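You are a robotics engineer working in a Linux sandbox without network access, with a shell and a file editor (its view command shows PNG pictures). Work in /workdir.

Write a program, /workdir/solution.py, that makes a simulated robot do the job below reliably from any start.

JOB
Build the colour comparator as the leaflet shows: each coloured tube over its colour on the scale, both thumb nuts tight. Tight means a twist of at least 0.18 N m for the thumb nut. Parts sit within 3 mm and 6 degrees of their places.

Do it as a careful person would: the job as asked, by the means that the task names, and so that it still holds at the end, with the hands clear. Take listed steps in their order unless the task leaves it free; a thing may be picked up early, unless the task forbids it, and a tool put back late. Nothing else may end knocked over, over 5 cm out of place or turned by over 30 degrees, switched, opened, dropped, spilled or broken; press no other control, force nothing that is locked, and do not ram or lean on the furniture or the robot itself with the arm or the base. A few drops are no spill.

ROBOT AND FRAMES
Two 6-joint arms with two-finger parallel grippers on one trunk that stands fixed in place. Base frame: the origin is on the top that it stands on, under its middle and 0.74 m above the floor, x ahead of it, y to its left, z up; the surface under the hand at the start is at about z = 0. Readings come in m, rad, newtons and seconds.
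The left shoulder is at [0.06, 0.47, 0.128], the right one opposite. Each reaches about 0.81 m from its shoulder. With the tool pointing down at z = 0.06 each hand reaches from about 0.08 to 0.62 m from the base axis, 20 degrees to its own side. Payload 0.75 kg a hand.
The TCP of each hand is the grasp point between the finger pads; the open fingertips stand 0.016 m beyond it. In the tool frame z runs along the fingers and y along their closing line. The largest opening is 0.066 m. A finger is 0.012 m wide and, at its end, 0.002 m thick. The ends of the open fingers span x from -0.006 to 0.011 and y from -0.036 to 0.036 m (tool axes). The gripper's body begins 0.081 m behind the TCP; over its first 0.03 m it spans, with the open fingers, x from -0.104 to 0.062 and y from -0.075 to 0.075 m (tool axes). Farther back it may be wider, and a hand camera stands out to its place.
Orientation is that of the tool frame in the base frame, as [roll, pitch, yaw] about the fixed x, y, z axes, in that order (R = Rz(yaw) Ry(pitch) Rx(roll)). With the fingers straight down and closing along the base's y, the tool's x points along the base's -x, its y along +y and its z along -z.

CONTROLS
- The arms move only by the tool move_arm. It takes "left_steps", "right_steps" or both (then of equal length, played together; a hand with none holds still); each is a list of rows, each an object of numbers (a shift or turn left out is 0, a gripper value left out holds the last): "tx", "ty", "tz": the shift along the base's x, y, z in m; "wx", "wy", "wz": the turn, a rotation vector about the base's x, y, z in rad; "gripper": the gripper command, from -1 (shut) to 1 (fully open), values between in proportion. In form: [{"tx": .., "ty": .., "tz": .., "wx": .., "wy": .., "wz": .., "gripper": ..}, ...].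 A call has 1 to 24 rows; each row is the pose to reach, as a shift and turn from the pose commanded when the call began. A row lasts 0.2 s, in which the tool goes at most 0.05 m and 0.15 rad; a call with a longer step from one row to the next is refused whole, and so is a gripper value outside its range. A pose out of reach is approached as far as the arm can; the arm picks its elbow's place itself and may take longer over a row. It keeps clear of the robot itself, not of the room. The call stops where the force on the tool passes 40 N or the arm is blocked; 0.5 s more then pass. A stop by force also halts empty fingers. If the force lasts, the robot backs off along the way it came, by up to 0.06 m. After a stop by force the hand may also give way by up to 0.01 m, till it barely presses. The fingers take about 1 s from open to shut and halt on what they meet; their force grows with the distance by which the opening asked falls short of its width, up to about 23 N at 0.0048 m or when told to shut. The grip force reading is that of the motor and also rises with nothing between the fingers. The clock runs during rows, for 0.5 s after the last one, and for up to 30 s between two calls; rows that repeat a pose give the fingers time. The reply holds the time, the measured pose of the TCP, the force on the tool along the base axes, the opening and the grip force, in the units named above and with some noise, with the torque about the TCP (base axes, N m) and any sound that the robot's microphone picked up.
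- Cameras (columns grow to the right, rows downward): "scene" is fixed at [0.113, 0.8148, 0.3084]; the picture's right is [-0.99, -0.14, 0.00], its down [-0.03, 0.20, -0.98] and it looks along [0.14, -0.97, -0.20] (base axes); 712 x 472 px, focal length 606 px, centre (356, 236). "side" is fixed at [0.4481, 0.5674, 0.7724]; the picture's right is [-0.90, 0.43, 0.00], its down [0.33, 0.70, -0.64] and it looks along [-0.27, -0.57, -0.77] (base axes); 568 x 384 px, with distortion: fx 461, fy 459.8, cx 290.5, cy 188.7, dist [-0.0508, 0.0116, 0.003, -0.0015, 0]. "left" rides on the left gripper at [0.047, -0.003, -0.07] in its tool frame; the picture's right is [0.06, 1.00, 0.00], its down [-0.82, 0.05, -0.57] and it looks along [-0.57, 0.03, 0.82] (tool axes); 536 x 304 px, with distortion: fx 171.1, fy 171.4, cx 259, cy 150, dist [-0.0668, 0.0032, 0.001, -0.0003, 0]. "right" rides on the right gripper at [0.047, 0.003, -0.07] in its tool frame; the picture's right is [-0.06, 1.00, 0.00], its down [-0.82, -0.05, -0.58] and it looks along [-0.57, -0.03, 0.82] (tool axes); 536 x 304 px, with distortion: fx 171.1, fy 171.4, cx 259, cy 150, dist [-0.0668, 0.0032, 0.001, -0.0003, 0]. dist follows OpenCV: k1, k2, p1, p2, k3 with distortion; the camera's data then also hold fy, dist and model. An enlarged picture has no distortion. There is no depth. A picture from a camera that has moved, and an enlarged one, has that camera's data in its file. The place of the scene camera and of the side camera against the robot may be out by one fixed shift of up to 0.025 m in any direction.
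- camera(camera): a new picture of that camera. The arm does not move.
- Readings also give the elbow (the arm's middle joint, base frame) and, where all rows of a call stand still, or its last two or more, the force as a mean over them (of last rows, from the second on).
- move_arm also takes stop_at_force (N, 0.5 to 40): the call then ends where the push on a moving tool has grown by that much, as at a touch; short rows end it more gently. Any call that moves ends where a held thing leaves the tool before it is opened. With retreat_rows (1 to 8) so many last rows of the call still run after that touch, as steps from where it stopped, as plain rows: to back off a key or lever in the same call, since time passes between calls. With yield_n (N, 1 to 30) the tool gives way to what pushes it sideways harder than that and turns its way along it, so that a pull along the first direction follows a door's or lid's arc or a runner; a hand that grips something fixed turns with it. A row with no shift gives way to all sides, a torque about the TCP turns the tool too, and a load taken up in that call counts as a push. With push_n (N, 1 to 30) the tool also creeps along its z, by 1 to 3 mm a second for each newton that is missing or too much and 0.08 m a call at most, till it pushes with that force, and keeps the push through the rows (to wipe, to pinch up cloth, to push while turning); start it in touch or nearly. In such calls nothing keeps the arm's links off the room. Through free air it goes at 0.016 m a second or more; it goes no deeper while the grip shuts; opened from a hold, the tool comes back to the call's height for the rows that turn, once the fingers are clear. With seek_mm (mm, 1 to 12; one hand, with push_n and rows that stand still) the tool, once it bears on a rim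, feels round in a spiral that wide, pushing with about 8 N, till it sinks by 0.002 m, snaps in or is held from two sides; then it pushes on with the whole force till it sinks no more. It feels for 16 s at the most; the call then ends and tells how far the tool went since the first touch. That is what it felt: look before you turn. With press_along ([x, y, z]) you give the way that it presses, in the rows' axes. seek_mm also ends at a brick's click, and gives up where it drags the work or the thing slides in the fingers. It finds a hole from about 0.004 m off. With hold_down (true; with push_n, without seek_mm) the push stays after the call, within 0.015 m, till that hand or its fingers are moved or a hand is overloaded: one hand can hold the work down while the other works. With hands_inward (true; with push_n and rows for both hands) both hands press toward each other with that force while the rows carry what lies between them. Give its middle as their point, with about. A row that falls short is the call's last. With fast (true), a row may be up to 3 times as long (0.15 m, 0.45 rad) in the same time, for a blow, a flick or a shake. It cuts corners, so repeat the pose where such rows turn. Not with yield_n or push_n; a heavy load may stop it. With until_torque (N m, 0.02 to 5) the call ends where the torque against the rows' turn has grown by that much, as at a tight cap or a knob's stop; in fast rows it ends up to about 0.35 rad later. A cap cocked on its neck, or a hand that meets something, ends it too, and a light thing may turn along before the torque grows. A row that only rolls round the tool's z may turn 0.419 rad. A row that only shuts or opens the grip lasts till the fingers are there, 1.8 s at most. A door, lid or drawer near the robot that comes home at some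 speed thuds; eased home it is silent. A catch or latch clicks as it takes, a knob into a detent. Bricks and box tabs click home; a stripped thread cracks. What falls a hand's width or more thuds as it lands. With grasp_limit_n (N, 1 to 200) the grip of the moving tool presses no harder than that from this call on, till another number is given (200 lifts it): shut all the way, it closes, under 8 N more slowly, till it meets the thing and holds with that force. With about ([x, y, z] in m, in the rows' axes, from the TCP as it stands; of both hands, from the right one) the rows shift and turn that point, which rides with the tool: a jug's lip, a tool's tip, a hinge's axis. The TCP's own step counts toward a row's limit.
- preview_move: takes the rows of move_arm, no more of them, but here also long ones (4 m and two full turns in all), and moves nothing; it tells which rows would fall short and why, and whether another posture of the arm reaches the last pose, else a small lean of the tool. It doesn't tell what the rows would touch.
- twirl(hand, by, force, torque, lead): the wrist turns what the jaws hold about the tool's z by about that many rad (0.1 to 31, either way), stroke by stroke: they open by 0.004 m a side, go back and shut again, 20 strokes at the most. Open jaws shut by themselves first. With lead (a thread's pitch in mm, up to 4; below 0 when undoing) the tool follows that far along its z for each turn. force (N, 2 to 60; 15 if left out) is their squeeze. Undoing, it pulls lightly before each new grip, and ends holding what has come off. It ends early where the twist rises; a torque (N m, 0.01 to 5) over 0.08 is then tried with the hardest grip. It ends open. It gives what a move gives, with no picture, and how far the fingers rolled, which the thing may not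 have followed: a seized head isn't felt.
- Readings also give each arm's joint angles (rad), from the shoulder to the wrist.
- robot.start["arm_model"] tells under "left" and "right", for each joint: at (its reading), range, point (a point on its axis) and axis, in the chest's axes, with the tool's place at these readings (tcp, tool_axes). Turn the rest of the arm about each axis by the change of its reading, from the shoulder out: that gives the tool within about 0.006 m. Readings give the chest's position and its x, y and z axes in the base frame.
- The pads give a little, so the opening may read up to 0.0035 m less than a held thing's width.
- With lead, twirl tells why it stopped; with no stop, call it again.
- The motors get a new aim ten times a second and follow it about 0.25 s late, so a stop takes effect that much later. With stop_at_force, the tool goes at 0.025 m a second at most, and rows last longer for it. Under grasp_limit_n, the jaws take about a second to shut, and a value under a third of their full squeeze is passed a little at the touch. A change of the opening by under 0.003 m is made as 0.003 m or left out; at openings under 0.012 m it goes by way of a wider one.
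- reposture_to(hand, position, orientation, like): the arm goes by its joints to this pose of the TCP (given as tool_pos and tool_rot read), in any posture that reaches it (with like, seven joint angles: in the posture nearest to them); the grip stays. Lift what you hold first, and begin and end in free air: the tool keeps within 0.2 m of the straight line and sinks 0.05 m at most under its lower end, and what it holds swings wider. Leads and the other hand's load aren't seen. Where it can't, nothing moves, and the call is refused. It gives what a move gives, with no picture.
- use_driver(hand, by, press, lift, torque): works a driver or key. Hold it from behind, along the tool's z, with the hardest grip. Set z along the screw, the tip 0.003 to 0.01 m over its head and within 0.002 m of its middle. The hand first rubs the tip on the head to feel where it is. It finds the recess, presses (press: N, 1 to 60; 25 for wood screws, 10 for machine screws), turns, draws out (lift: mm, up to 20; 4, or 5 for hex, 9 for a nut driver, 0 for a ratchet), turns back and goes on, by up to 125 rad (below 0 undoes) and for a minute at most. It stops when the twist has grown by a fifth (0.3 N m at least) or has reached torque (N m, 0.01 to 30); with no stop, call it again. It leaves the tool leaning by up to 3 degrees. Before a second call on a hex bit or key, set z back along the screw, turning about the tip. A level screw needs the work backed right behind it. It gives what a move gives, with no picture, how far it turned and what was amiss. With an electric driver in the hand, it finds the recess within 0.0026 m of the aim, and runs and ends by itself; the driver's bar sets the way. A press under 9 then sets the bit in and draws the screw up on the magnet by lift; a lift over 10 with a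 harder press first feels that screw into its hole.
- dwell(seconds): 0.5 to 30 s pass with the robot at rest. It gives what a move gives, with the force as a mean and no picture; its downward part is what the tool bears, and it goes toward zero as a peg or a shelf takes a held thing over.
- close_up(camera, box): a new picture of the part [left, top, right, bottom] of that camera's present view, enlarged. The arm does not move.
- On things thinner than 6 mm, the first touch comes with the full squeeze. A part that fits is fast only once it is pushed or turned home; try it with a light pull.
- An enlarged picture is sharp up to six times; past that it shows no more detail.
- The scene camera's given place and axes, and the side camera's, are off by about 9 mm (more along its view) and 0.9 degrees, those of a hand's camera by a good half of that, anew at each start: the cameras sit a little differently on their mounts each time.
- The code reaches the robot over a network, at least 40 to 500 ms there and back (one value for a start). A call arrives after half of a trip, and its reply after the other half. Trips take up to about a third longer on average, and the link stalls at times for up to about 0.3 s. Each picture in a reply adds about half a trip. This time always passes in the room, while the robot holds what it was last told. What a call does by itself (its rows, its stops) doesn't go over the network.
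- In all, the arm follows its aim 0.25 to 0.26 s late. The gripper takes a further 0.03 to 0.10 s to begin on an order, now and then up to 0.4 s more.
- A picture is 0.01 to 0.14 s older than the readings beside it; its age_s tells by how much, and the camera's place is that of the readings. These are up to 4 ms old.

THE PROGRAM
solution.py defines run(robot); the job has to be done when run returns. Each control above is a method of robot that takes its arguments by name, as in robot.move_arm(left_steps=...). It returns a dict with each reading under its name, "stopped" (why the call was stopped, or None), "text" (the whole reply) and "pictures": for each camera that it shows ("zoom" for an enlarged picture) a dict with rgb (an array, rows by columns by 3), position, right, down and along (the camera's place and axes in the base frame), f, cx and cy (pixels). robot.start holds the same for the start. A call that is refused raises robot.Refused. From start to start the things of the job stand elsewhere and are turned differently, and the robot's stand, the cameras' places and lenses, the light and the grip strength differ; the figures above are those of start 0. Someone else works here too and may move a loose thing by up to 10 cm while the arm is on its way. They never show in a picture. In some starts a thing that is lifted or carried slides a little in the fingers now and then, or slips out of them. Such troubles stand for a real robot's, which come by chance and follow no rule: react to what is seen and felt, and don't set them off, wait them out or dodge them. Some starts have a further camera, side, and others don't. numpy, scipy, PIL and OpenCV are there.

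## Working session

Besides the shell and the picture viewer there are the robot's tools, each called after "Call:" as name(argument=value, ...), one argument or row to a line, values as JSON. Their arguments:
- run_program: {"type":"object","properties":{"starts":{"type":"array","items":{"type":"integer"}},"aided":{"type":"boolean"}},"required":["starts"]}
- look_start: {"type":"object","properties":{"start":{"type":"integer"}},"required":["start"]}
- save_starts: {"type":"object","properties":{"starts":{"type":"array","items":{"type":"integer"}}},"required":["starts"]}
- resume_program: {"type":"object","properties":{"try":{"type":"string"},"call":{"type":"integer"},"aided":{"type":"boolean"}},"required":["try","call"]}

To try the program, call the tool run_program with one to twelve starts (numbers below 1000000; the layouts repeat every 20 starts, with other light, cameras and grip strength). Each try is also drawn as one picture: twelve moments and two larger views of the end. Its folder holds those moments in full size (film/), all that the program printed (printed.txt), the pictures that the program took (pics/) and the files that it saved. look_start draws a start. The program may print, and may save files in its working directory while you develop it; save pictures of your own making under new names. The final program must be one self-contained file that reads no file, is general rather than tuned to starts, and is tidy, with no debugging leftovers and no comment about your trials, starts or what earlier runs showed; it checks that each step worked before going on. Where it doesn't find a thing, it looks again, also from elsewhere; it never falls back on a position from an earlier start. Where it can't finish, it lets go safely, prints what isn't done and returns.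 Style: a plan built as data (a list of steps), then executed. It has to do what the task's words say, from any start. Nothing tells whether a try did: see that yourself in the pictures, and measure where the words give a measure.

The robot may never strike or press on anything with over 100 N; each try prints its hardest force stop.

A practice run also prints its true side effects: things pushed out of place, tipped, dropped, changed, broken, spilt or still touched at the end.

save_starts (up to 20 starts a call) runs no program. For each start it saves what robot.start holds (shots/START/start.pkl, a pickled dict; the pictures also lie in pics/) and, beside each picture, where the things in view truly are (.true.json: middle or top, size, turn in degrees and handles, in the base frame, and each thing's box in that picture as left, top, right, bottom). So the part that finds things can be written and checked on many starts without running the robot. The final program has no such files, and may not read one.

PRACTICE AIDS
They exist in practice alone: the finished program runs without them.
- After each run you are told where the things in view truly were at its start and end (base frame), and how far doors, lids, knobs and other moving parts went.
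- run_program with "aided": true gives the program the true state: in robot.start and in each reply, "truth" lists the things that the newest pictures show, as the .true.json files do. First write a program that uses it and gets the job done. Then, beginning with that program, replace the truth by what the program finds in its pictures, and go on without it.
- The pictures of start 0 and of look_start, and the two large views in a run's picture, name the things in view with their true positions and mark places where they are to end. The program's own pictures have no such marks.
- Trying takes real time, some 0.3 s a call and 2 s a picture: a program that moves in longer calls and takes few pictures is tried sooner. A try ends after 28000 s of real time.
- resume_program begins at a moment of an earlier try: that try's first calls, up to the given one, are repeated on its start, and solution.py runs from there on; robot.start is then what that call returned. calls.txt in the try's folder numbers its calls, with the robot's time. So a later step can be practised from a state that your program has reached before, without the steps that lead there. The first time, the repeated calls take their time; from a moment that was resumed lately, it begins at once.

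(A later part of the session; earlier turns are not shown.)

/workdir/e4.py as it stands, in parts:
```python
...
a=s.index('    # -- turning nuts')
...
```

Call:
run_program(
  starts=[130,131,132,133,134,135,136,137,138,139],
)

```text
start 130: the program ran to its end; ended at 1082 s after 1000 calls; force stops 0; side effects: none; picture: runs/034_start130/film.png
truly, at the start (base frame, m): comparator block middle [0.218, 0.058, 0.057], turned 132.0 degrees; red standard tube middle [0.347, 0.357, 0.04], turned -90.0 degrees; orange standard tube middle [0.287, 0.407, 0.04], turned -90.0 degrees; yellow standard tube middle [0.407, 0.358, 0.04], turned -90.0 degrees; green standard tube middle [0.288, 0.307, 0.04], turned -90.0 degrees; teal standard tube middle [0.348, 0.307, 0.04], turned -90.0 degrees; blue standard tube middle [0.287, 0.357, 0.04], turned -90.0 degrees; purple standard tube middle [0.347, 0.407, 0.04], turned -90.0 degrees; long sample cell middle [0.407, 0.408, 0.064], turned -90.0 degrees; long sample cell middle [0.408, 0.308, 0.064], turned -90.0 degrees; milky screen middle [0.325, -0.196, 0.029], turned 164.0 degrees; top bar middle [0.339, -0.15, 0.018], turned 164.0 degrees; thumb nut middle [0.158, -0.37, 0.008], turned -41.0 degrees; thumb nut middle [0.325, -0.28, 0.008], turned -66.0 degrees; tube block middle [0.347, 0.357, 0.014], turned -90.0 degrees; sample bottle middle [0.698, -0.43, 0.068], turned -105.0 degrees
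truly, at the end (base frame, m): comparator block middle [0.218, 0.056, 0.057], turned 131.0 degrees; red standard tube middle [0.29, -0.024, 0.057], turned -95.0 degrees; orange standard tube middle [0.274, -0.006, 0.057], turned -95.0 degrees; yellow standard tube middle [0.259, 0.012, 0.057], turned -64.0 degrees; green standard tube middle [0.243, 0.03, 0.057], turned -94.0 degrees; teal standard tube middle [0.227, 0.048, 0.057], turned -152.0 degrees; blue standard tube middle [0.211, 0.066, 0.057], turned -108.0 degrees; purple standard tube middle [0.196, 0.084, 0.057], turned -161.0 degrees; long sample cell middle [0.174, 0.11, 0.081], turned -154.0 degrees; long sample cell middle [0.154, 0.132, 0.081], turned -109.0 degrees; milky screen middle [0.208, 0.048, 0.047], turned -49.0 degrees; top bar middle [0.219, 0.056, 0.097], turned 131.0 degrees; thumb nut middle [0.131, 0.158, 0.109], turned -148.0 degrees; thumb nut middle [0.307, -0.044, 0.109], turned -47.0 degrees; tube block middle [0.347, 0.357, 0.014], turned -90.0 degrees; parts rest middle [0.332, -0.172, 0.01], turned 164.0 degrees
The colour comparator is built.

start 131: the program ran to its end; ended at 1406 s after 1052 calls; force stops 0; side effects: none; picture: runs/034_start131/film.png
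truly, at the start (base frame, m): comparator block middle [0.277, -0.033, 0.057], turned 70.0 degrees; red standard tube middle [0.235, 0.234, 0.04], turned -88.0 degrees; orange standard tube middle [0.173, 0.282, 0.04], turned -88.0 degrees; yellow standard tube middle [0.295, 0.237, 0.04], turned -88.0 degrees; green standard tube middle [0.177, 0.182, 0.04], turned -88.0 degrees; teal standard tube middle [0.237, 0.184, 0.04], turned -88.0 degrees; blue standard tube middle [0.175, 0.232, 0.04], turned -88.0 degrees; purple standard tube middle [0.233, 0.284, 0.04], turned -88.0 degrees; long sample cell middle [0.293, 0.286, 0.064], turned -88.0 degrees; long sample cell middle [0.297, 0.187, 0.064], turned -88.0 degrees; milky screen middle [0.285, -0.331, 0.029], turned -179.0 degrees; top bar middle [0.285, -0.283, 0.018], turned -179.0 degrees; thumb nut middle [0.201, -0.487, 0.008], turned 179.0 degrees; thumb nut middle [0.119, -0.148, 0.008], turned 43.0 degrees; tube block middle [0.235, 0.234, 0.014], turned -88.0 degrees; leaflet middle [0.51, 0.012, 0.133], turned -85.0 degrees
truly, at the end (base frame, m): comparator block middle [0.276, -0.034, 0.057], turned 70.0 degrees; red standard tube middle [0.241, -0.135, 0.057], turned 111.0 degrees; orange standard tube middle [0.25, -0.114, 0.057], turned -20.0 degrees; yellow standard tube middle [0.257, -0.09, 0.057], turned -79.0 degrees; green standard tube middle [0.266, -0.069, 0.057], turned -93.0 degrees; teal standard tube middle [0.274, -0.045, 0.057], turned -155.0 degrees; blue standard tube middle [0.282, -0.023, 0.057], turned -125.0 degrees; purple standard tube middle [0.29, -0.001, 0.057], turned -35.0 degrees; long sample cell middle [0.302, 0.03, 0.081], turned -110.0 degrees; long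 sample cell middle [0.312, 0.059, 0.081], turned -140.0 degrees; milky screen middle [0.264, -0.03, 0.047], turned -110.0 degrees; top bar middle [0.279, -0.034, 0.097], turned 70.0 degrees; thumb nut middle [0.323, 0.092, 0.109], turned 21.0 degrees; thumb nut middle [0.233, -0.16, 0.109], turned -32.0 degrees; parts rest middle [0.285, -0.306, 0.01], turned -179.0 degrees; tube block middle [0.235, 0.234, 0.014], turned -88.0 degrees
The colour comparator is built.

start 132: the program ran to its end; ended at 1443 s after 939 calls; force stops 0; side effects: none; picture: runs/034_start132/film.png
truly, at the start (base frame, m): comparator block middle [0.232, -0.045, 0.057], turned -87.0 degrees; red standard tube middle [0.28, 0.226, 0.04], turned -99.0 degrees; orange standard tube middle [0.228, 0.284, 0.04], turned -99.0 degrees; yellow standard tube middle [0.339, 0.216, 0.04], turned -99.0 degrees; green standard tube middle [0.213, 0.185, 0.04], turned -99.0 degrees; teal standard tube middle [0.272, 0.176, 0.04], turned -99.0 degrees; blue standard tube middle [0.22, 0.235, 0.04], turned -99.0 degrees; purple standard tube middle [0.287, 0.275, 0.04], turned -99.0 degrees; long sample cell middle [0.347, 0.266, 0.064], turned -99.0 degrees; long sample cell middle [0.331, 0.167, 0.064], turned -99.0 degrees; milky screen middle [0.175, -0.304, 0.029], turned 176.0 degrees; top bar middle [0.178, -0.256, 0.018], turned 176.0 degrees; thumb nut middle [0.153, -0.134, 0.008], turned -24.0 degrees; tube block middle [0.28, 0.226, 0.014], turned -99.0 degrees; leaflet middle [0.517, 0.065, 0.133], turned -84.0 degrees; parts rest middle [0.177, -0.278, 0.01], turned 176.0 degrees
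truly, at the end (base frame, m): comparator block middle [0.228, -0.045, 0.057], turned -88.0 degrees; red standard tube middle [0.221, 0.062, 0.057], turned -102.0 degrees; orange standard tube middle [0.223, 0.038, 0.057], turned -103.0 degrees; yellow standard tube middle [0.224, 0.014, 0.057], turned -72.0 degrees; green standard tube middle [0.225, -0.01, 0.057], turned -102.0 degrees; teal standard tube middle [0.225, -0.034, 0.057], turned -163.0 degrees; blue standard tube middle [0.227, -0.058, 0.057], turned -132.0 degrees; purple standard tube middle [0.228, -0.081, 0.057], turned -147.0 degrees; long sample cell middle [0.229, -0.114, 0.081], turned -137.0 degrees; long sample cell middle [0.23, -0.144, 0.081], turned -58.0 degrees; milky screen middle [0.241, -0.044, 0.047], turned -88.0 degrees; top bar middle [0.227, -0.045, 0.097], turned -88.0 degrees; thumb nut middle [0.232, -0.179, 0.109], turned -1.0 degrees; thumb nut middle [0.22, 0.089, 0.109], turned -48.0 degrees; tube block middle [0.279, 0.226, 0.014], turned -99.0 degrees; parts rest middle [0.176, -0.28, 0.01], turned 176.0 degrees
The colour comparator is built.

start 133: the program ran to its end; ended at 1193 s after 1110 calls; force stops 0; side effects: none; picture: runs/034_start133/film.png
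truly, at the start (base frame, m): comparator block middle [0.288, -0.038, 0.057], turned 178.0 degrees; red standard tube middle [0.421, 0.198, 0.04], turned -61.0 degrees; orange standard tube middle [0.344, 0.212, 0.04], turned -61.0 degrees; yellow standard tube middle [0.474, 0.227, 0.04], turned -61.0 degrees; green standard tube middle [0.394, 0.125, 0.04], turned -61.0 degrees; teal standard tube middle [0.446, 0.154, 0.04], turned -61.0 degrees; blue standard tube middle [0.369, 0.168, 0.04], turned -61.0 degrees; purple standard tube middle [0.397, 0.241, 0.04], turned -61.0 degrees; long sample cell middle [0.449, 0.271, 0.064], turned -61.0 degrees; long sample cell middle [0.498, 0.184, 0.064], turned -61.0 degrees; milky screen middle [0.365, -0.351, 0.029], turned 173.0 degrees; top bar middle [0.371, -0.303, 0.018], turned 173.0 degrees; thumb nut middle [0.331, -0.14, 0.008], turned 31.0 degrees; thumb nut middle [0.39, -0.154, 0.008], turned -121.0 degrees; parts rest middle [0.369, -0.326, 0.01], turned 173.0 degrees; tube block middle [0.421, 0.198, 0.014], turned -61.0 degrees
truly, at the end (base frame, m): comparator block middle [0.287, -0.047, 0.057], turned 177.0 degrees; red standard tube middle [0.395, -0.051, 0.057], turned -138.0 degrees; orange standard tube middle [0.371, -0.049, 0.057], turned -78.0 degrees; yellow standard tube middle [0.348, -0.049, 0.057], turned -33.0 degrees; green standard tube middle [0.324, -0.047, 0.057], turned -48.0 degrees; teal standard tube middle [0.299, -0.045, 0.057], turned -93.0 degrees; blue standard tube middle [0.275, -0.044, 0.057], turned -48.0 degrees; purple standard tube middle [0.251, -0.043, 0.057], turned 72.0 degrees; long sample cell middle [0.188, -0.04, 0.081], turned -51.0 degrees;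 long sample cell middle [0.219, -0.042, 0.081], turned -109.0 degrees; milky screen middle [0.286, -0.059, 0.047], turned 177.0 degrees; top bar middle [0.287, -0.045, 0.097], turned 177.0 degrees; thumb nut middle [0.153, -0.038, 0.109], turned 61.0 degrees; thumb nut middle [0.421, -0.052, 0.109], turned -152.0 degrees; parts rest middle [0.368, -0.326, 0.01], turned 172.0 degrees; tube block middle [0.421, 0.198, 0.014], turned -61.0 degrees
The colour comparator is built.

start 134: the program ran to its end; ended at 1050 s after 1015 calls; force stops 0; side effects: none; picture: runs/034_start134/film.png
truly, at the start (base frame, m): comparator block middle [0.253, 0.009, 0.057], turned 85.0 degrees; red standard tube middle [0.224, 0.286, 0.04], turned -121.0 degrees; orange standard tube middle [0.198, 0.359, 0.04], turned -121.0 degrees; yellow standard tube middle [0.275, 0.255, 0.04], turned -121.0 degrees; green standard tube middle [0.147, 0.273, 0.04], turned -121.0 degrees; teal standard tube middle [0.198, 0.243, 0.04], turned -121.0 degrees; blue standard tube middle [0.172, 0.316, 0.04], turned -121.0 degrees; purple standard tube middle [0.25, 0.328, 0.04], turned -121.0 degrees; long sample cell middle [0.301, 0.298, 0.064], turned -121.0 degrees; long sample cell middle [0.25, 0.212, 0.064], turned -121.0 degrees; milky screen middle [0.185, -0.271, 0.029], turned 176.0 degrees; top bar middle [0.189, -0.223, 0.018], turned 176.0 degrees; thumb nut middle [0.195, -0.336, 0.008], turned 20.0 degrees; thumb nut middle [0.357, -0.38, 0.008], turned -134.0 degrees; leaflet middle [0.473, -0.034, 0.133], turned -97.0 degrees; tube block middle [0.224, 0.286, 0.014], turned -121.0 degrees
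truly, at the end (base frame, m): comparator block middle [0.253, 0.007, 0.057], turned 83.0 degrees; red standard tube middle [0.241, -0.1, 0.057], turned -82.0 degrees; orange standard tube middle [0.245, -0.076, 0.057], turned -37.0 degrees; yellow standard tube middle [0.247, -0.052, 0.057], turned 98.0 degrees; green standard tube middle [0.25, -0.029, 0.057], turned -112.0 degrees; teal standard tube middle [0.253, -0.005, 0.057], turned -173.0 degrees; blue standard tube middle [0.256, 0.019, 0.057], turned 23.0 degrees; purple standard tube middle [0.259, 0.042, 0.057], turned -172.0 degrees; long sample cell middle [0.263, 0.076, 0.081], turned -157.0 degrees; long sample cell middle [0.267, 0.106, 0.081], turned -127.0 degrees; milky screen middle [0.241, 0.009, 0.047], turned -97.0 degrees; top bar middle [0.255, 0.008, 0.097], turned 83.0 degrees; thumb nut middle [0.271, 0.14, 0.109], turned -130.0 degrees; thumb nut middle [0.238, -0.126, 0.109], turned -113.0 degrees; tube block middle [0.224, 0.286, 0.014], turned -121.0 degrees; parts rest middle [0.187, -0.246, 0.01], turned 176.0 degrees
The colour comparator is built.

start 135: the program ran to its end; ended at 1165 s after 1143 calls; force stops 0; side effects: none; picture: runs/034_start135/film.png
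truly, at the start (base frame, m): comparator block middle [0.227, 0.019, 0.057], turned 133.0 degrees; red standard tube middle [0.451, 0.31, 0.04], turned -79.0 degrees; orange standard tube middle [0.382, 0.348, 0.04], turned -79.0 degrees; yellow standard tube middle [0.51, 0.322, 0.04], turned -79.0 degrees; green standard tube middle [0.401, 0.25, 0.04], turned -79.0 degrees; teal standard tube middle [0.46, 0.261, 0.04], turned -79.0 degrees; blue standard tube middle [0.392, 0.299, 0.04], turned -79.0 degrees; purple standard tube middle [0.441, 0.359, 0.04], turned -79.0 degrees; long sample cell middle [0.5, 0.371, 0.064], turned -79.0 degrees; long sample cell middle [0.519, 0.272, 0.064], turned -79.0 degrees; milky screen middle [0.341, -0.282, 0.029], turned -161.0 degrees; top bar middle [0.325, -0.237, 0.018], turned -161.0 degrees; thumb nut middle [0.285, -0.374, 0.008], turned -143.0 degrees; thumb nut middle [0.422, 0.002, 0.008], turned 162.0 degrees; tube block middle [0.451, 0.31, 0.014], turned -79.0 degrees; parts rest middle [0.333, -0.258, 0.01], turned -161.0 degrees
truly, at the end (base frame, m): comparator block middle [0.226, 0.017, 0.057], turned 131.0 degrees; red standard tube middle [0.3, -0.063, 0.057], turned -139.0 degrees; orange standard tube middle [0.283, -0.044, 0.057], turned -138.0 degrees; yellow standard tube middle [0.267, -0.026, 0.057], turned -79.0 degrees; green standard tube middle [0.251, -0.008, 0.057], turned -111.0 degrees; teal standard tube middle [0.236, 0.009, 0.057], turned -154.0 degrees; blue standard tube middle [0.22, 0.027, 0.057], turned -109.0 degrees; purple standard tube middle [0.204, 0.045, 0.057], turned -154.0 degrees; long sample cell middle [0.182, 0.071, 0.081], turned -139.0 degrees; long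 sample cell middle [0.162, 0.093, 0.081], turned -109.0 degrees; milky screen middle [0.217, 0.008, 0.047], turned -49.0 degrees; top bar middle [0.227, 0.019, 0.097], turned 131.0 degrees; thumb nut middle [0.316, -0.082, 0.109], turned 145.0 degrees; thumb nut middle [0.139, 0.119, 0.109], turned 115.0 degrees; parts rest middle [0.333, -0.258, 0.01], turned -161.0 degrees; tube block middle [0.451, 0.31, 0.014], turned -79.0 degrees
The colour comparator is built.

start 136: the program ran to its end; ended at 1422 s after 1170 calls; force stops 0; side effects: none; picture: runs/034_start136/film.png
truly, at the start (base frame, m): comparator block middle [0.278, -0.032, 0.057], turned 108.0 degrees; red standard tube middle [0.296, 0.22, 0.04], turned -89.0 degrees; orange standard tube middle [0.235, 0.269, 0.04], turned -89.0 degrees; yellow standard tube middle [0.356, 0.221, 0.04], turned -89.0 degrees; green standard tube middle [0.237, 0.169, 0.04], turned -89.0 degrees; teal standard tube middle [0.297, 0.17, 0.04], turned -89.0 degrees; blue standard tube middle [0.236, 0.219, 0.04], turned -89.0 degrees; purple standard tube middle [0.295, 0.27, 0.04], turned -89.0 degrees; long sample cell middle [0.355, 0.271, 0.064], turned -89.0 degrees; long sample cell middle [0.357, 0.171, 0.064], turned -89.0 degrees; milky screen middle [0.304, -0.358, 0.029], turned 174.0 degrees; top bar middle [0.309, -0.31, 0.018], turned 174.0 degrees; thumb nut middle [0.464, -0.177, 0.008], turned -105.0 degrees; thumb nut middle [0.4, -0.116, 0.008], turned 84.0 degrees; tube block middle [0.296, 0.22, 0.014], turned -89.0 degrees; parts rest middle [0.307, -0.332, 0.01], turned 174.0 degrees
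truly, at the end (base frame, m): comparator block middle [0.274, -0.032, 0.057], turned 108.0 degrees; red standard tube middle [0.309, -0.134, 0.057], turned 120.0 degrees; orange standard tube middle [0.301, -0.111, 0.057], turned 108.0 degrees; yellow standard tube middle [0.294, -0.088, 0.057], turned -72.0 degrees; green standard tube middle [0.287, -0.066, 0.057], turned -86.0 degrees; teal standard tube middle [0.28, -0.043, 0.057], turned -147.0 degrees; blue standard tube middle [0.273, -0.02, 0.057], turned -118.0 degrees; purple standard tube middle [0.265, 0.002, 0.057], turned -163.0 degrees; long sample cell middle [0.255, 0.034, 0.081], turned -133.0 degrees; long sample cell middle [0.246, 0.062, 0.081], turned -118.0 degrees; milky screen middle [0.262, -0.036, 0.047], turned 108.0 degrees; top bar middle [0.276, -0.031, 0.097], turned 108.0 degrees; thumb nut middle [0.235, 0.096, 0.109], turned -65.0 degrees; thumb nut middle [0.316, -0.159, 0.109], turned 23.0 degrees; parts rest middle [0.307, -0.333, 0.01], turned 174.0 degrees; tube block middle [0.296, 0.22, 0.014], turned -89.0 degrees
The colour comparator is built.

start 137: the program ran to its end; ended at 1166 s after 961 calls; force stops 0; side effects: none; picture: runs/034_start137/film.png
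truly, at the start (base frame, m): comparator block middle [0.308, 0.032, 0.057], turned -63.0 degrees; red standard tube middle [0.233, 0.285, 0.04], turned -96.0 degrees; orange standard tube middle [0.178, 0.341, 0.04], turned -96.0 degrees; yellow standard tube middle [0.293, 0.279, 0.04], turned -96.0 degrees; green standard tube middle [0.169, 0.241, 0.04], turned -96.0 degrees; teal standard tube middle [0.228, 0.235, 0.04], turned -96.0 degrees; blue standard tube middle [0.173, 0.291, 0.04], turned -96.0 degrees; purple standard tube middle [0.238, 0.335, 0.04], turned -96.0 degrees; long sample cell middle [0.298, 0.329, 0.064], turned -96.0 degrees; long sample cell middle [0.288, 0.23, 0.064], turned -96.0 degrees; milky screen middle [0.247, -0.26, 0.029], turned -180.0 degrees; top bar middle [0.246, -0.212, 0.018], turned -180.0 degrees; thumb nut middle [0.254, -0.428, 0.008], turned -117.0 degrees; thumb nut middle [0.243, -0.313, 0.008], turned -163.0 degrees; leaflet middle [0.547, -0.077, 0.133], turned -90.0 degrees; parts rest middle [0.247, -0.234, 0.01], turned -180.0 degrees
truly, at the end (base frame, m): comparator block middle [0.304, 0.034, 0.057], turned -63.0 degrees; red standard tube middle [0.253, 0.13, 0.057], turned -94.0 degrees; orange standard tube middle [0.264, 0.108, 0.057], turned -77.0 degrees; yellow standard tube middle [0.275, 0.087, 0.057], turned -63.0 degrees; green standard tube middle [0.286, 0.065, 0.057], turned -93.0 degrees; teal standard tube middle [0.296, 0.043, 0.057], turned -153.0 degrees; blue standard tube middle [0.307, 0.023, 0.057], turned -108.0 degrees; purple standard tube middle [0.318, 0.001, 0.057], turned -154.0 degrees; long sample cell middle [0.333, -0.028, 0.081], turned -122.0 degrees; long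 sample cell middle [0.346, -0.056, 0.081], turned -108.0 degrees; milky screen middle [0.315, 0.04, 0.047], turned 117.0 degrees; top bar middle [0.302, 0.032, 0.097], turned -63.0 degrees; thumb nut middle [0.362, -0.086, 0.109], turned -100.0 degrees; thumb nut middle [0.241, 0.153, 0.109], turned 112.0 degrees; tube block middle [0.233, 0.285, 0.014], turned -96.0 degrees; parts rest middle [0.247, -0.234, 0.01], turned -180.0 degrees
The colour comparator is built.

start 138: the program ran to its end; ended at 1319 s after 999 calls; force stops 0; side effects: none; picture: runs/034_start138/film.png
truly, at the start (base frame, m): comparator block middle [0.142, 0.0, 0.057], turned -92.0 degrees; red standard tube middle [0.088, 0.263, 0.04], turned -88.0 degrees; orange standard tube middle [0.026, 0.311, 0.04], turned -88.0 degrees; yellow standard tube middle [0.148, 0.264, 0.04], turned -88.0 degrees; green standard tube middle [0.029, 0.211, 0.04], turned -88.0 degrees; teal standard tube middle [0.089, 0.213, 0.04], turned -88.0 degrees; blue standard tube middle [0.028, 0.261, 0.04], turned -88.0 degrees; purple standard tube middle [0.086, 0.313, 0.04], turned -88.0 degrees; long sample cell middle [0.146, 0.314, 0.064], turned -88.0 degrees; long sample cell middle [0.149, 0.214, 0.064], turned -88.0 degrees; milky screen middle [0.181, -0.292, 0.029], turned -180.0 degrees; top bar middle [0.181, -0.244, 0.018], turned -180.0 degrees; thumb nut middle [0.243, -0.021, 0.008], turned -27.0 degrees; thumb nut middle [0.25, -0.152, 0.008], turned -141.0 degrees; sample bottle middle [0.548, -0.48, 0.068], turned -105.0 degrees; sample bottle middle [0.56, -0.56, 0.068], turned -104.0 degrees
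truly, at the end (base frame, m): comparator block middle [0.14, 0.0, 0.057], turned -92.0 degrees; red standard tube middle [0.141, 0.108, 0.057], turned -77.0 degrees; orange standard tube middle [0.14, 0.083, 0.057], turned -106.0 degrees; yellow standard tube middle [0.14, 0.059, 0.057], turned -77.0 degrees; green standard tube middle [0.139, 0.036, 0.057], turned -92.0 degrees; teal standard tube middle [0.138, 0.011, 0.057], turned -167.0 degrees; blue standard tube middle [0.138, -0.013, 0.057], turned -61.0 degrees; purple standard tube middle [0.137, -0.036, 0.057], turned 123.0 degrees; long sample cell middle [0.135, -0.099, 0.081], turned 8.0 degrees; long sample cell middle [0.136, -0.069, 0.081], turned -91.0 degrees; milky screen middle [0.153, -0.002, 0.047], turned -92.0 degrees; top bar middle [0.137, 0.0, 0.097], turned -91.0 degrees; thumb nut middle [0.141, 0.134, 0.109], turned -94.0 degrees; thumb nut middle [0.134, -0.134, 0.109], turned 164.0 degrees; parts rest middle [0.181, -0.267, 0.01], turned -180.0 degrees; sample bottle middle [0.548, -0.48, 0.068], turned -105.0 degrees
The colour comparator is built.

start 139: the program ran to its end; ended at 1118 s after 968 calls; force stops 0; side effects: none; picture: runs/034_start139/film.png
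truly, at the start (base frame, m): comparator block middle [0.258, -0.063, 0.057], turned -168.0 degrees; red standard tube middle [0.312, 0.221, 0.04], turned -92.0 degrees; orange standard tube middle [0.254, 0.273, 0.04], turned -92.0 degrees; yellow standard tube middle [0.372, 0.22, 0.04], turned -92.0 degrees; green standard tube middle [0.251, 0.173, 0.04], turned -92.0 degrees; teal standard tube middle [0.31, 0.171, 0.04], turned -92.0 degrees; blue standard tube middle [0.252, 0.223, 0.04], turned -92.0 degrees; purple standard tube middle [0.314, 0.271, 0.04], turned -92.0 degrees; long sample cell middle [0.374, 0.27, 0.064], turned -92.0 degrees; long sample cell middle [0.37, 0.17, 0.064], turned -92.0 degrees; milky screen middle [0.299, -0.354, 0.029], turned 175.0 degrees; top bar middle [0.304, -0.306, 0.018], turned 175.0 degrees; thumb nut middle [0.229, -0.235, 0.008], turned -151.0 degrees; thumb nut middle [0.489, -0.018, 0.008], turned -43.0 degrees; tube block middle [0.312, 0.221, 0.014], turned -92.0 degrees; parts rest middle [0.301, -0.328, 0.01], turned 175.0 degrees
truly, at the end (base frame, m): comparator block middle [0.259, -0.07, 0.057], turned -169.0 degrees; red standard tube middle [0.365, -0.048, 0.057], turned -64.0 degrees; orange standard tube middle [0.341, -0.052, 0.057], turned -64.0 degrees; yellow standard tube middle [0.317, -0.056, 0.057], turned -20.0 degrees; green standard tube middle [0.294, -0.061, 0.057], turned -35.0 degrees; teal standard tube middle [0.27, -0.066, 0.057], turned -65.0 degrees; blue standard tube middle [0.247, -0.07, 0.057], turned -65.0 degrees; purple standard tube middle [0.223, -0.075, 0.057], turned -79.0 degrees; long sample cell middle [0.191, -0.081, 0.081], turned -139.0 degrees; long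 sample cell middle [0.161, -0.086, 0.081], turned -79.0 degrees; milky screen middle [0.261, -0.082, 0.047], turned -169.0 degrees; top bar middle [0.258, -0.068, 0.097], turned -169.0 degrees; thumb nut middle [0.39, -0.043, 0.109], turned 173.0 degrees; thumb nut middle [0.127, -0.093, 0.109], turned -8.0 degrees; parts rest middle [0.301, -0.328, 0.01], turned 175.0 degrees; tube block middle [0.312, 0.222, 0.014], turned -92.0 degrees
The colour comparator is built.
```

```bash
cd /workdir && cat > chk034.py <<'E'
import numpy as np
D={
130:"218 56 131;290 -24;274 -6;259 12;243 30;227 48;211 66;196 84;174 110;154 132;208 48 -49;219 56 131;307 -44;131 158",
131:"276 -34 70;241 -135;250 -114;257 -90;266 -69;274 -45;282 -23;290 -1;302 30;312 59;264 -30 -110;279 -34 70;233 -160;323 92",
132:"228 -45 -88;221 62;223 38;224 14;225 -10;225 -34;227 -58;228 -81;229 -114;230 -144;241 -44 -88;227 -45 -88;220 89;232 -179",
133:"287 -47 177;395 -51;371 -49;348 -49;324 -47;299 -45;275 -44;251 -43;219 -42;188 -40;286 -59 177;287 -45 177;421 -52;153 -38",
134:"253 7 83;241 -100;245 -76;247 -52;250 -29;253 -5;256 19;259 42;263 76;267 106;241 9 -97;255 8 83;238 -126;271 140",
135:"226 17 131;300 -63;283 -44;267 -26;251 -8;236 9;220 27;204 45;182 71;162 93;217 8 -49;227 19 131;316 -82;139 119",
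136:"274 -32 108;309 -134;301 -111;294 -88;287 -66;280 -43;273 -20;265 2;255 34;246 62;262 -36 108;276 -31 108;316 -159;235 96",
137:"304 34 -63;253 130;264 108;275 87;286 65;296 43;307 23;318 1;333 -28;346 -56;315 40 117;302 32 -63;241 153;362 -86",
138:"140 0 -92;141 108;140 83;140 59;139 36;138 11;138 -13;137 -36;136 -69;135 -99;153 -2 -92;137 0 -91;141 134;134 -134",
139:"259 -70 -169;365 -48;341 -52;317 -56;294 -61;270 -66;247 -70;223 -75;191 -81;161 -86;261 -82 -169;258 -68 -169;390 -43;127 -93"}
G=np.array([(x,-2) for x in(-108,-84,-60,-36,-12,12,36,69,99)]+[(0,12.5),(0,-2),(-134,-2),(134,-2)])
for s,t in D.items():
    v=[np.array(x.split(),float) for x in t.split(';')]; b=v[0]; a=np.radians(b[2]); R=np.array([[np.cos(a),np.sin(a)],[-np.sin(a),np.cos(a)]])
    e=np.linalg.norm(np.array([R@(p[:2]-b[:2]) for p in v[1:]])-G,axis=1)
    print(s,'worst %.1f mm'%e.max(),'screen/bar turn',[(v[k][2]-b[2]+90)%180-90 for k in(10,11)])
E
python3 chk034.py
python3 - <<'E'
for s in range(130,140):
    L=[l.split() for l in open(f'/workdir/runs/034_start{s}/calls.txt')]
    n=[l[3] for l in L]; R=[i for i,x in enumerate(n) if x=='reposture_to']
    print(s,len(n),'repo',len(R),'close pairs',[(a+1,b+1) for a,b in zip(R,R[1:]) if b-a<=3 and a>5 and all(x in('move_arm','reposture_to') for x in n[a:b])])
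E
```

```text
130 worst 1.4 mm screen/bar turn [np.float64(0.0), np.float64(0.0)]
131 worst 1.3 mm screen/bar turn [np.float64(0.0), np.float64(0.0)]
132 worst 1.5 mm screen/bar turn [np.float64(0.0), np.float64(0.0)]
133 worst 1.3 mm screen/bar turn [np.float64(0.0), np.float64(0.0)]
134 worst 1.2 mm screen/bar turn [np.float64(0.0), np.float64(0.0)]
135 worst 1.6 mm screen/bar turn [np.float64(0.0), np.float64(0.0)]
136 worst 1.3 mm screen/bar turn [np.float64(0.0), np.float64(0.0)]
137 worst 1.5 mm screen/bar turn [np.float64(0.0), np.float64(0.0)]
138 worst 1.7 mm screen/bar turn [np.float64(0.0), np.float64(1.0)]
139 worst 1.0 mm screen/bar turn [np.float64(0.0), np.float64(0.0)]
130 1000 repo 19 close pairs []
131 1052 repo 19 close pairs []
132 939 repo 19 close pairs []
133 1110 repo 23 close pairs [(620, 621), (1022, 1024)]
134 1015 repo 21 close pairs [(853, 856)]
135 1143 repo 21 close pairs [(808, 809)]
136 1170 repo 21 close pairs [(339, 340)]
137 961 repo 19 close pairs []
138 999 repo 19 close pairs []
139 968 repo 19 close pairs []
```

View /workdir/runs/034_start136/film.png

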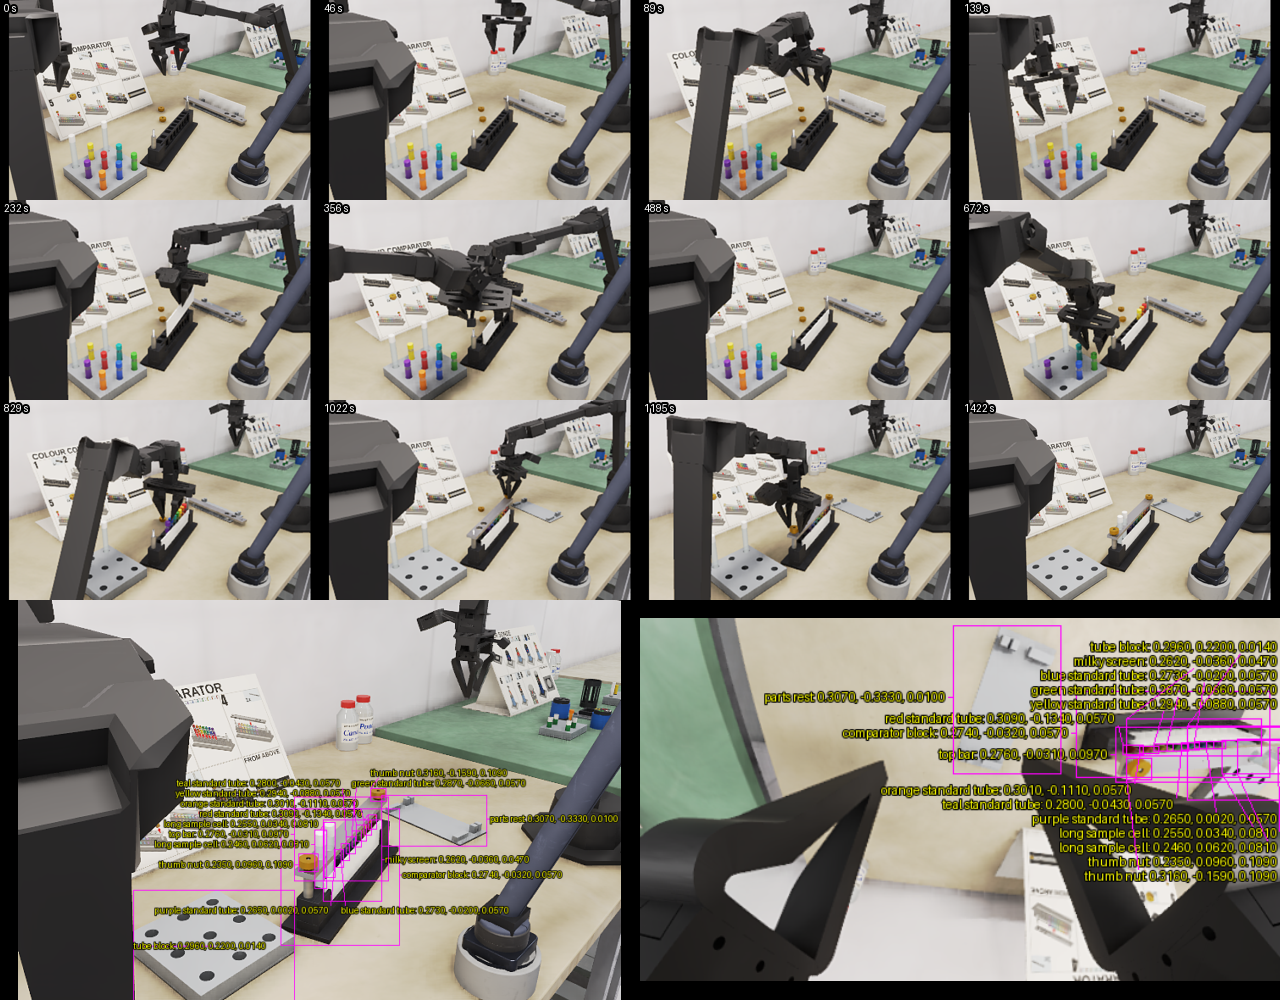

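```bash
cd /workdir && python3 - <<'E'
import cv2,glob,numpy as np,os
rows=[]
for s,c in((133,620),(133,1022),(134,853),(135,808),(136,339)):
    L=[l.split() for l in open(f'runs/034_start{s}/calls.txt')]
    print(s,c,' '.join(l[3][:4] for l in L[c-14:c+14]))
    P=sorted((int(os.path.basename(p).split('_')[0]),p) for p in glob.glob(f'runs/034_start{s}/pics/*.png'))
    b=[p for p in P if p[0]<c][-4:]; a=[p for p in P if p[0]>c][:4]
    ims=[]
    for n,p in b+[a[1],a[3]]:
        im=cv2.resize(cv2.imread(p),(330,187)); cv2.putText(im,f'{s}:{os.path.basename(p)[:-4]}',(3,14),0,0.5,(0,0,255),2); ims.append(im)
    rows.append(np.hstack(ims))
cv2.imwrite('v/a.png',np.vstack(rows))
E
```

```text
133 620 prev move prev move came clos clos clos move prev move came clos repo repo move prev move prev move came clos prev move move came clos prev
133 1022 move move repo came clos clos prev move prev move came clos clos repo move repo prev move prev move came clos prev move came clos clos came
134 853 clos move move came clos move move came clos move move move move repo move move repo move prev move move came clos move move came clos move
135 808 clos move move came clos move move move move came clos move move repo repo move move move prev move move move came clos move move came clos
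136 339 came clos clos clos move came clos clos came clos clos clos move repo repo move prev move move prev move move move prev move came clos clos
```

View /workdir/v/a.png

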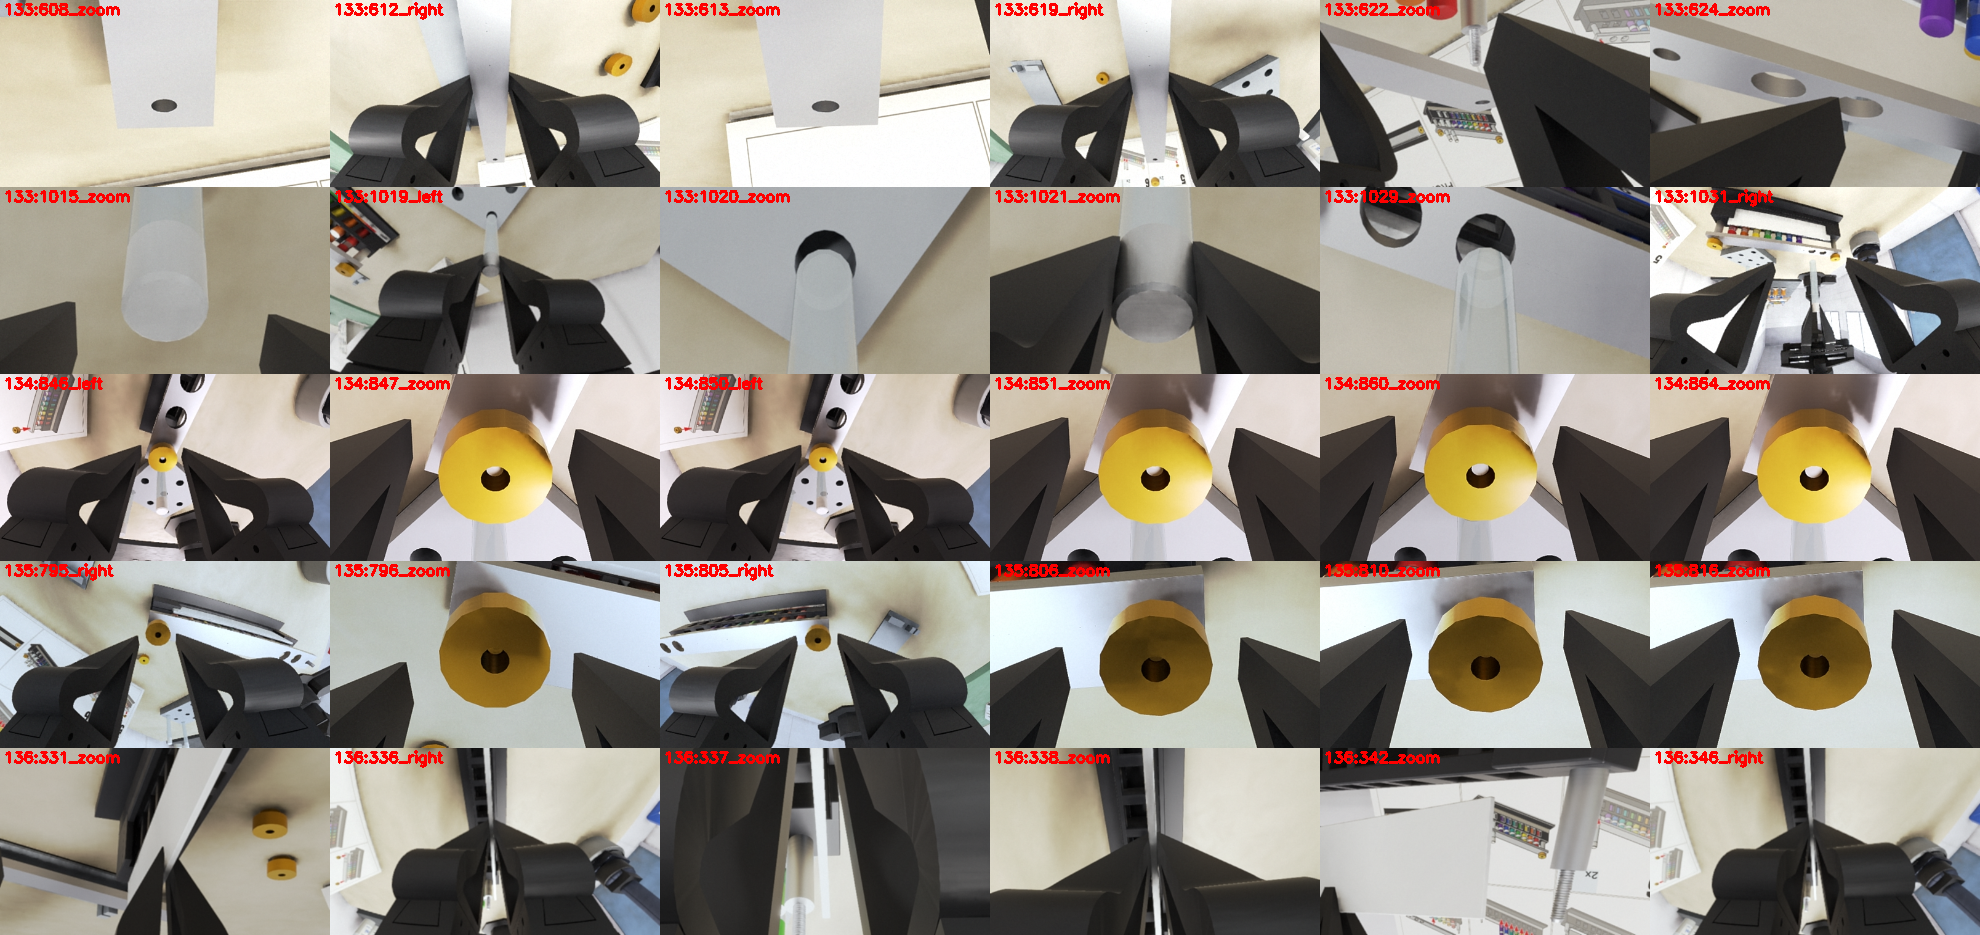

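```bash
cd /workdir && python3 - <<'E'
import cv2,glob,numpy as np,os
rows=[]
for s,c in((133,620),(133,1022),(134,853),(135,808),(136,339)):
    L=[l.split() for l in open(f'runs/034_start{s}/calls.txt')]
    C=[int(l[0]) for l in L if l[3] in('camera','close_up')]
    P=[p for n,p in sorted((int(os.path.basename(p).split('_')[0]),p) for p in glob.glob(f'runs/034_start{s}/pics/*.png')) if n>0]
    print(s,len(C),len(P),[ (l[0],l[1],l[3][:4]) for l in L[c-4:c+3]])
    P=list(zip(C,P))
    b=[p for p in P if p[0]<c][-4:]; a=[p for p in P if p[0]>c][:2]
    ims=[]
    for n,p in b+a:
        im=cv2.resize(cv2.imread(p),(330,187)); cv2.putText(im,f'{s}:call {n} {os.path.basename(p)[:-4]}',(3,14),0,0.5,(0,0,255),2); ims.append(im)
    rows.append(np.hstack(ims))
cv2.imwrite('v/a.png',np.vstack(rows))
E
```

```text
133 551 551 [('617', '622.9', 'move'), ('618', '623.0', 'came'), ('619', '623.1', 'clos'), ('620', '624.3', 'repo'), ('621', '625.1', 'repo'), ('622', '628.9', 'move'), ('623', '629.0', 'prev')]
133 551 551 [('1019', '1104.8', 'came'), ('1020', '1104.9', 'clos'), ('1021', '1105.0', 'clos'), ('1022', '1108.4', 'repo'), ('1023', '1109.6', 'move'), ('1024', '1110.5', 'repo'), ('1025', '1110.6', 'prev')]
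134 498 498 [('850', '907.5', 'move'), ('851', '909.5', 'move'), ('852', '912.8', 'move'), ('853', '913.5', 'repo'), ('854', '914.7', 'move'), ('855', '916.5', 'move'), ('856', '917.3', 'repo')]
135 592 592 [('805', '779.1', 'clos'), ('806', '781.2', 'move'), ('807', '789.1', 'move'), ('808', '789.9', 'repo'), ('809', '790.6', 'repo'), ('810', '791.8', 'move'), ('811', '793.8', 'move')]
136 639 639 [('336', '397.6', 'clos'), ('337', '398.0', 'clos'), ('338', '400.6', 'move'), ('339', '401.6', 'repo'), ('340', '402.6', 'repo'), ('341', '405.1', 'move'), ('342', '405.5', 'prev')]
```

View /workdir/v/a.png

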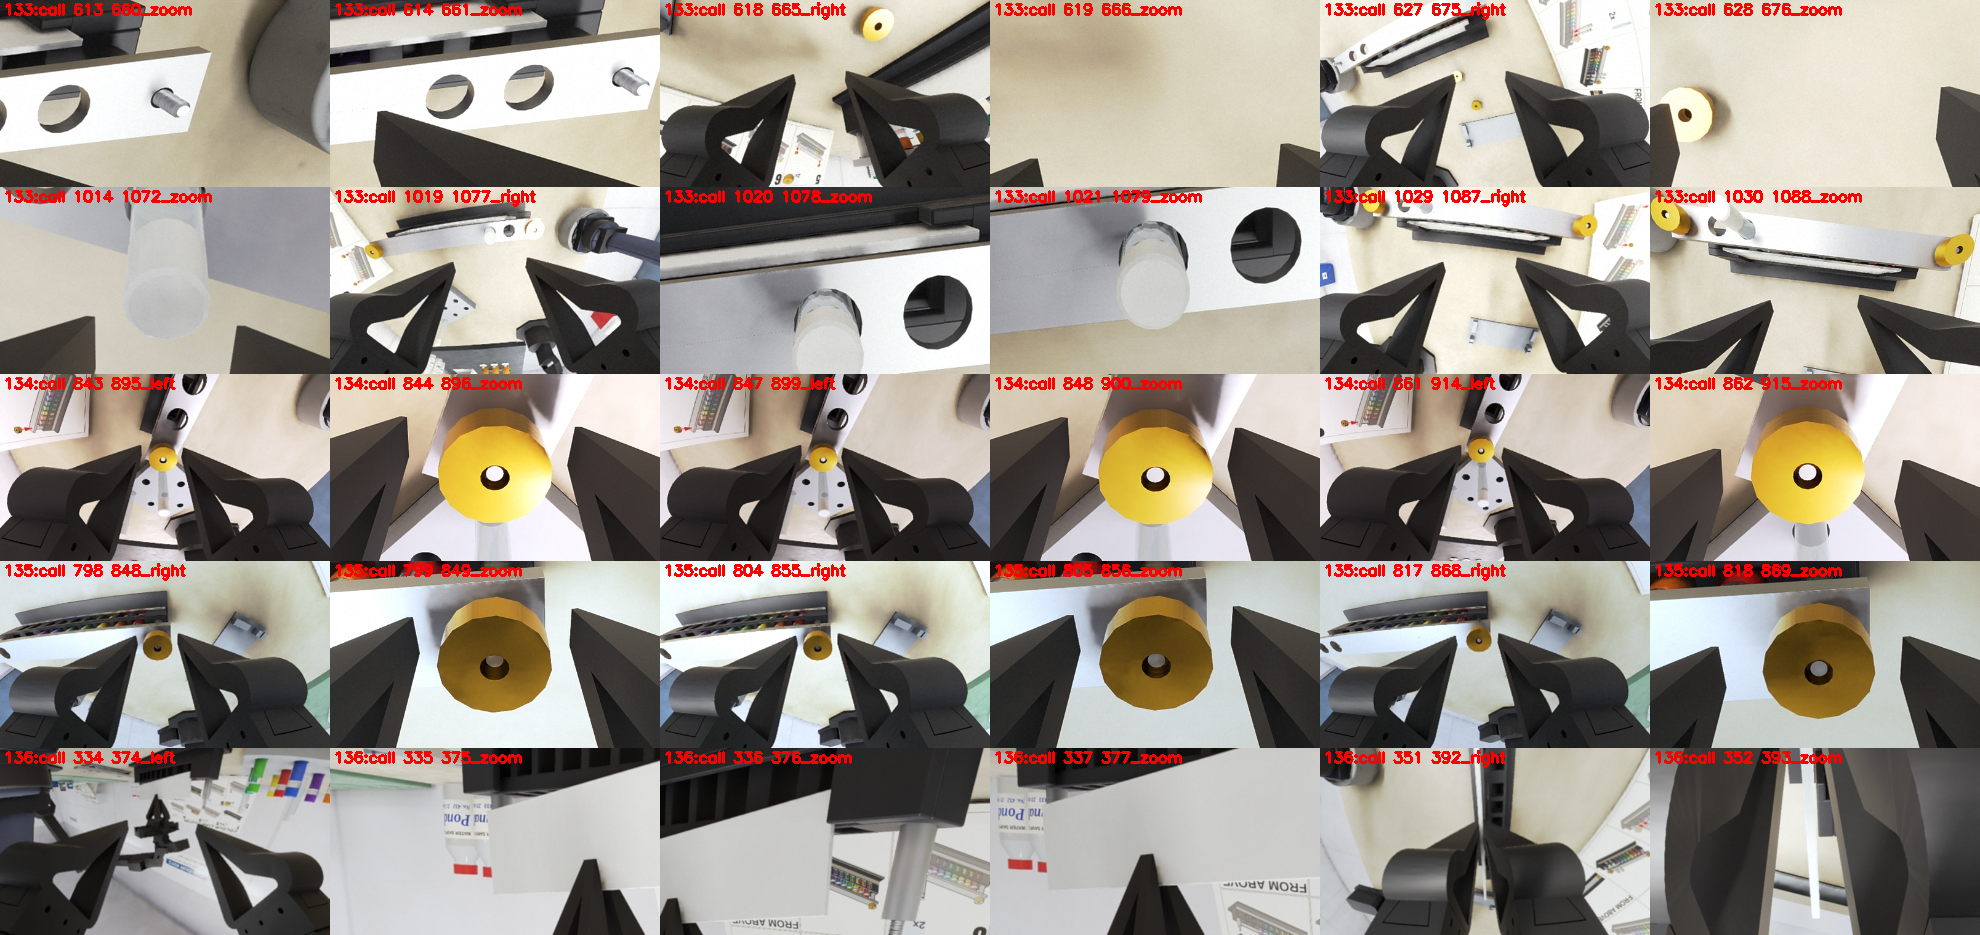

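```bash
cd /workdir && cmp solution.py runs/034_start139/solution.py && echo same; grep -nE "open\(|pickle|truth|print\(|import " solution.py
```

```text
same
7:from contextlib import suppress
8:from dataclasses import dataclass, replace
9:from functools import partial
10:from itertools import product
12:import cv2
13:import numpy as np
14:from scipy.ndimage import distance_transform_edt
15:from scipy.optimize import linear_sum_assignment
16:from scipy.spatial import ConvexHull
2241:            print(f"Stopped: {trouble}. Not done: " + "; ".join(left.goal for left in PLAN[number:]) + ".")
2243:    print("The colour comparator is built.")
```

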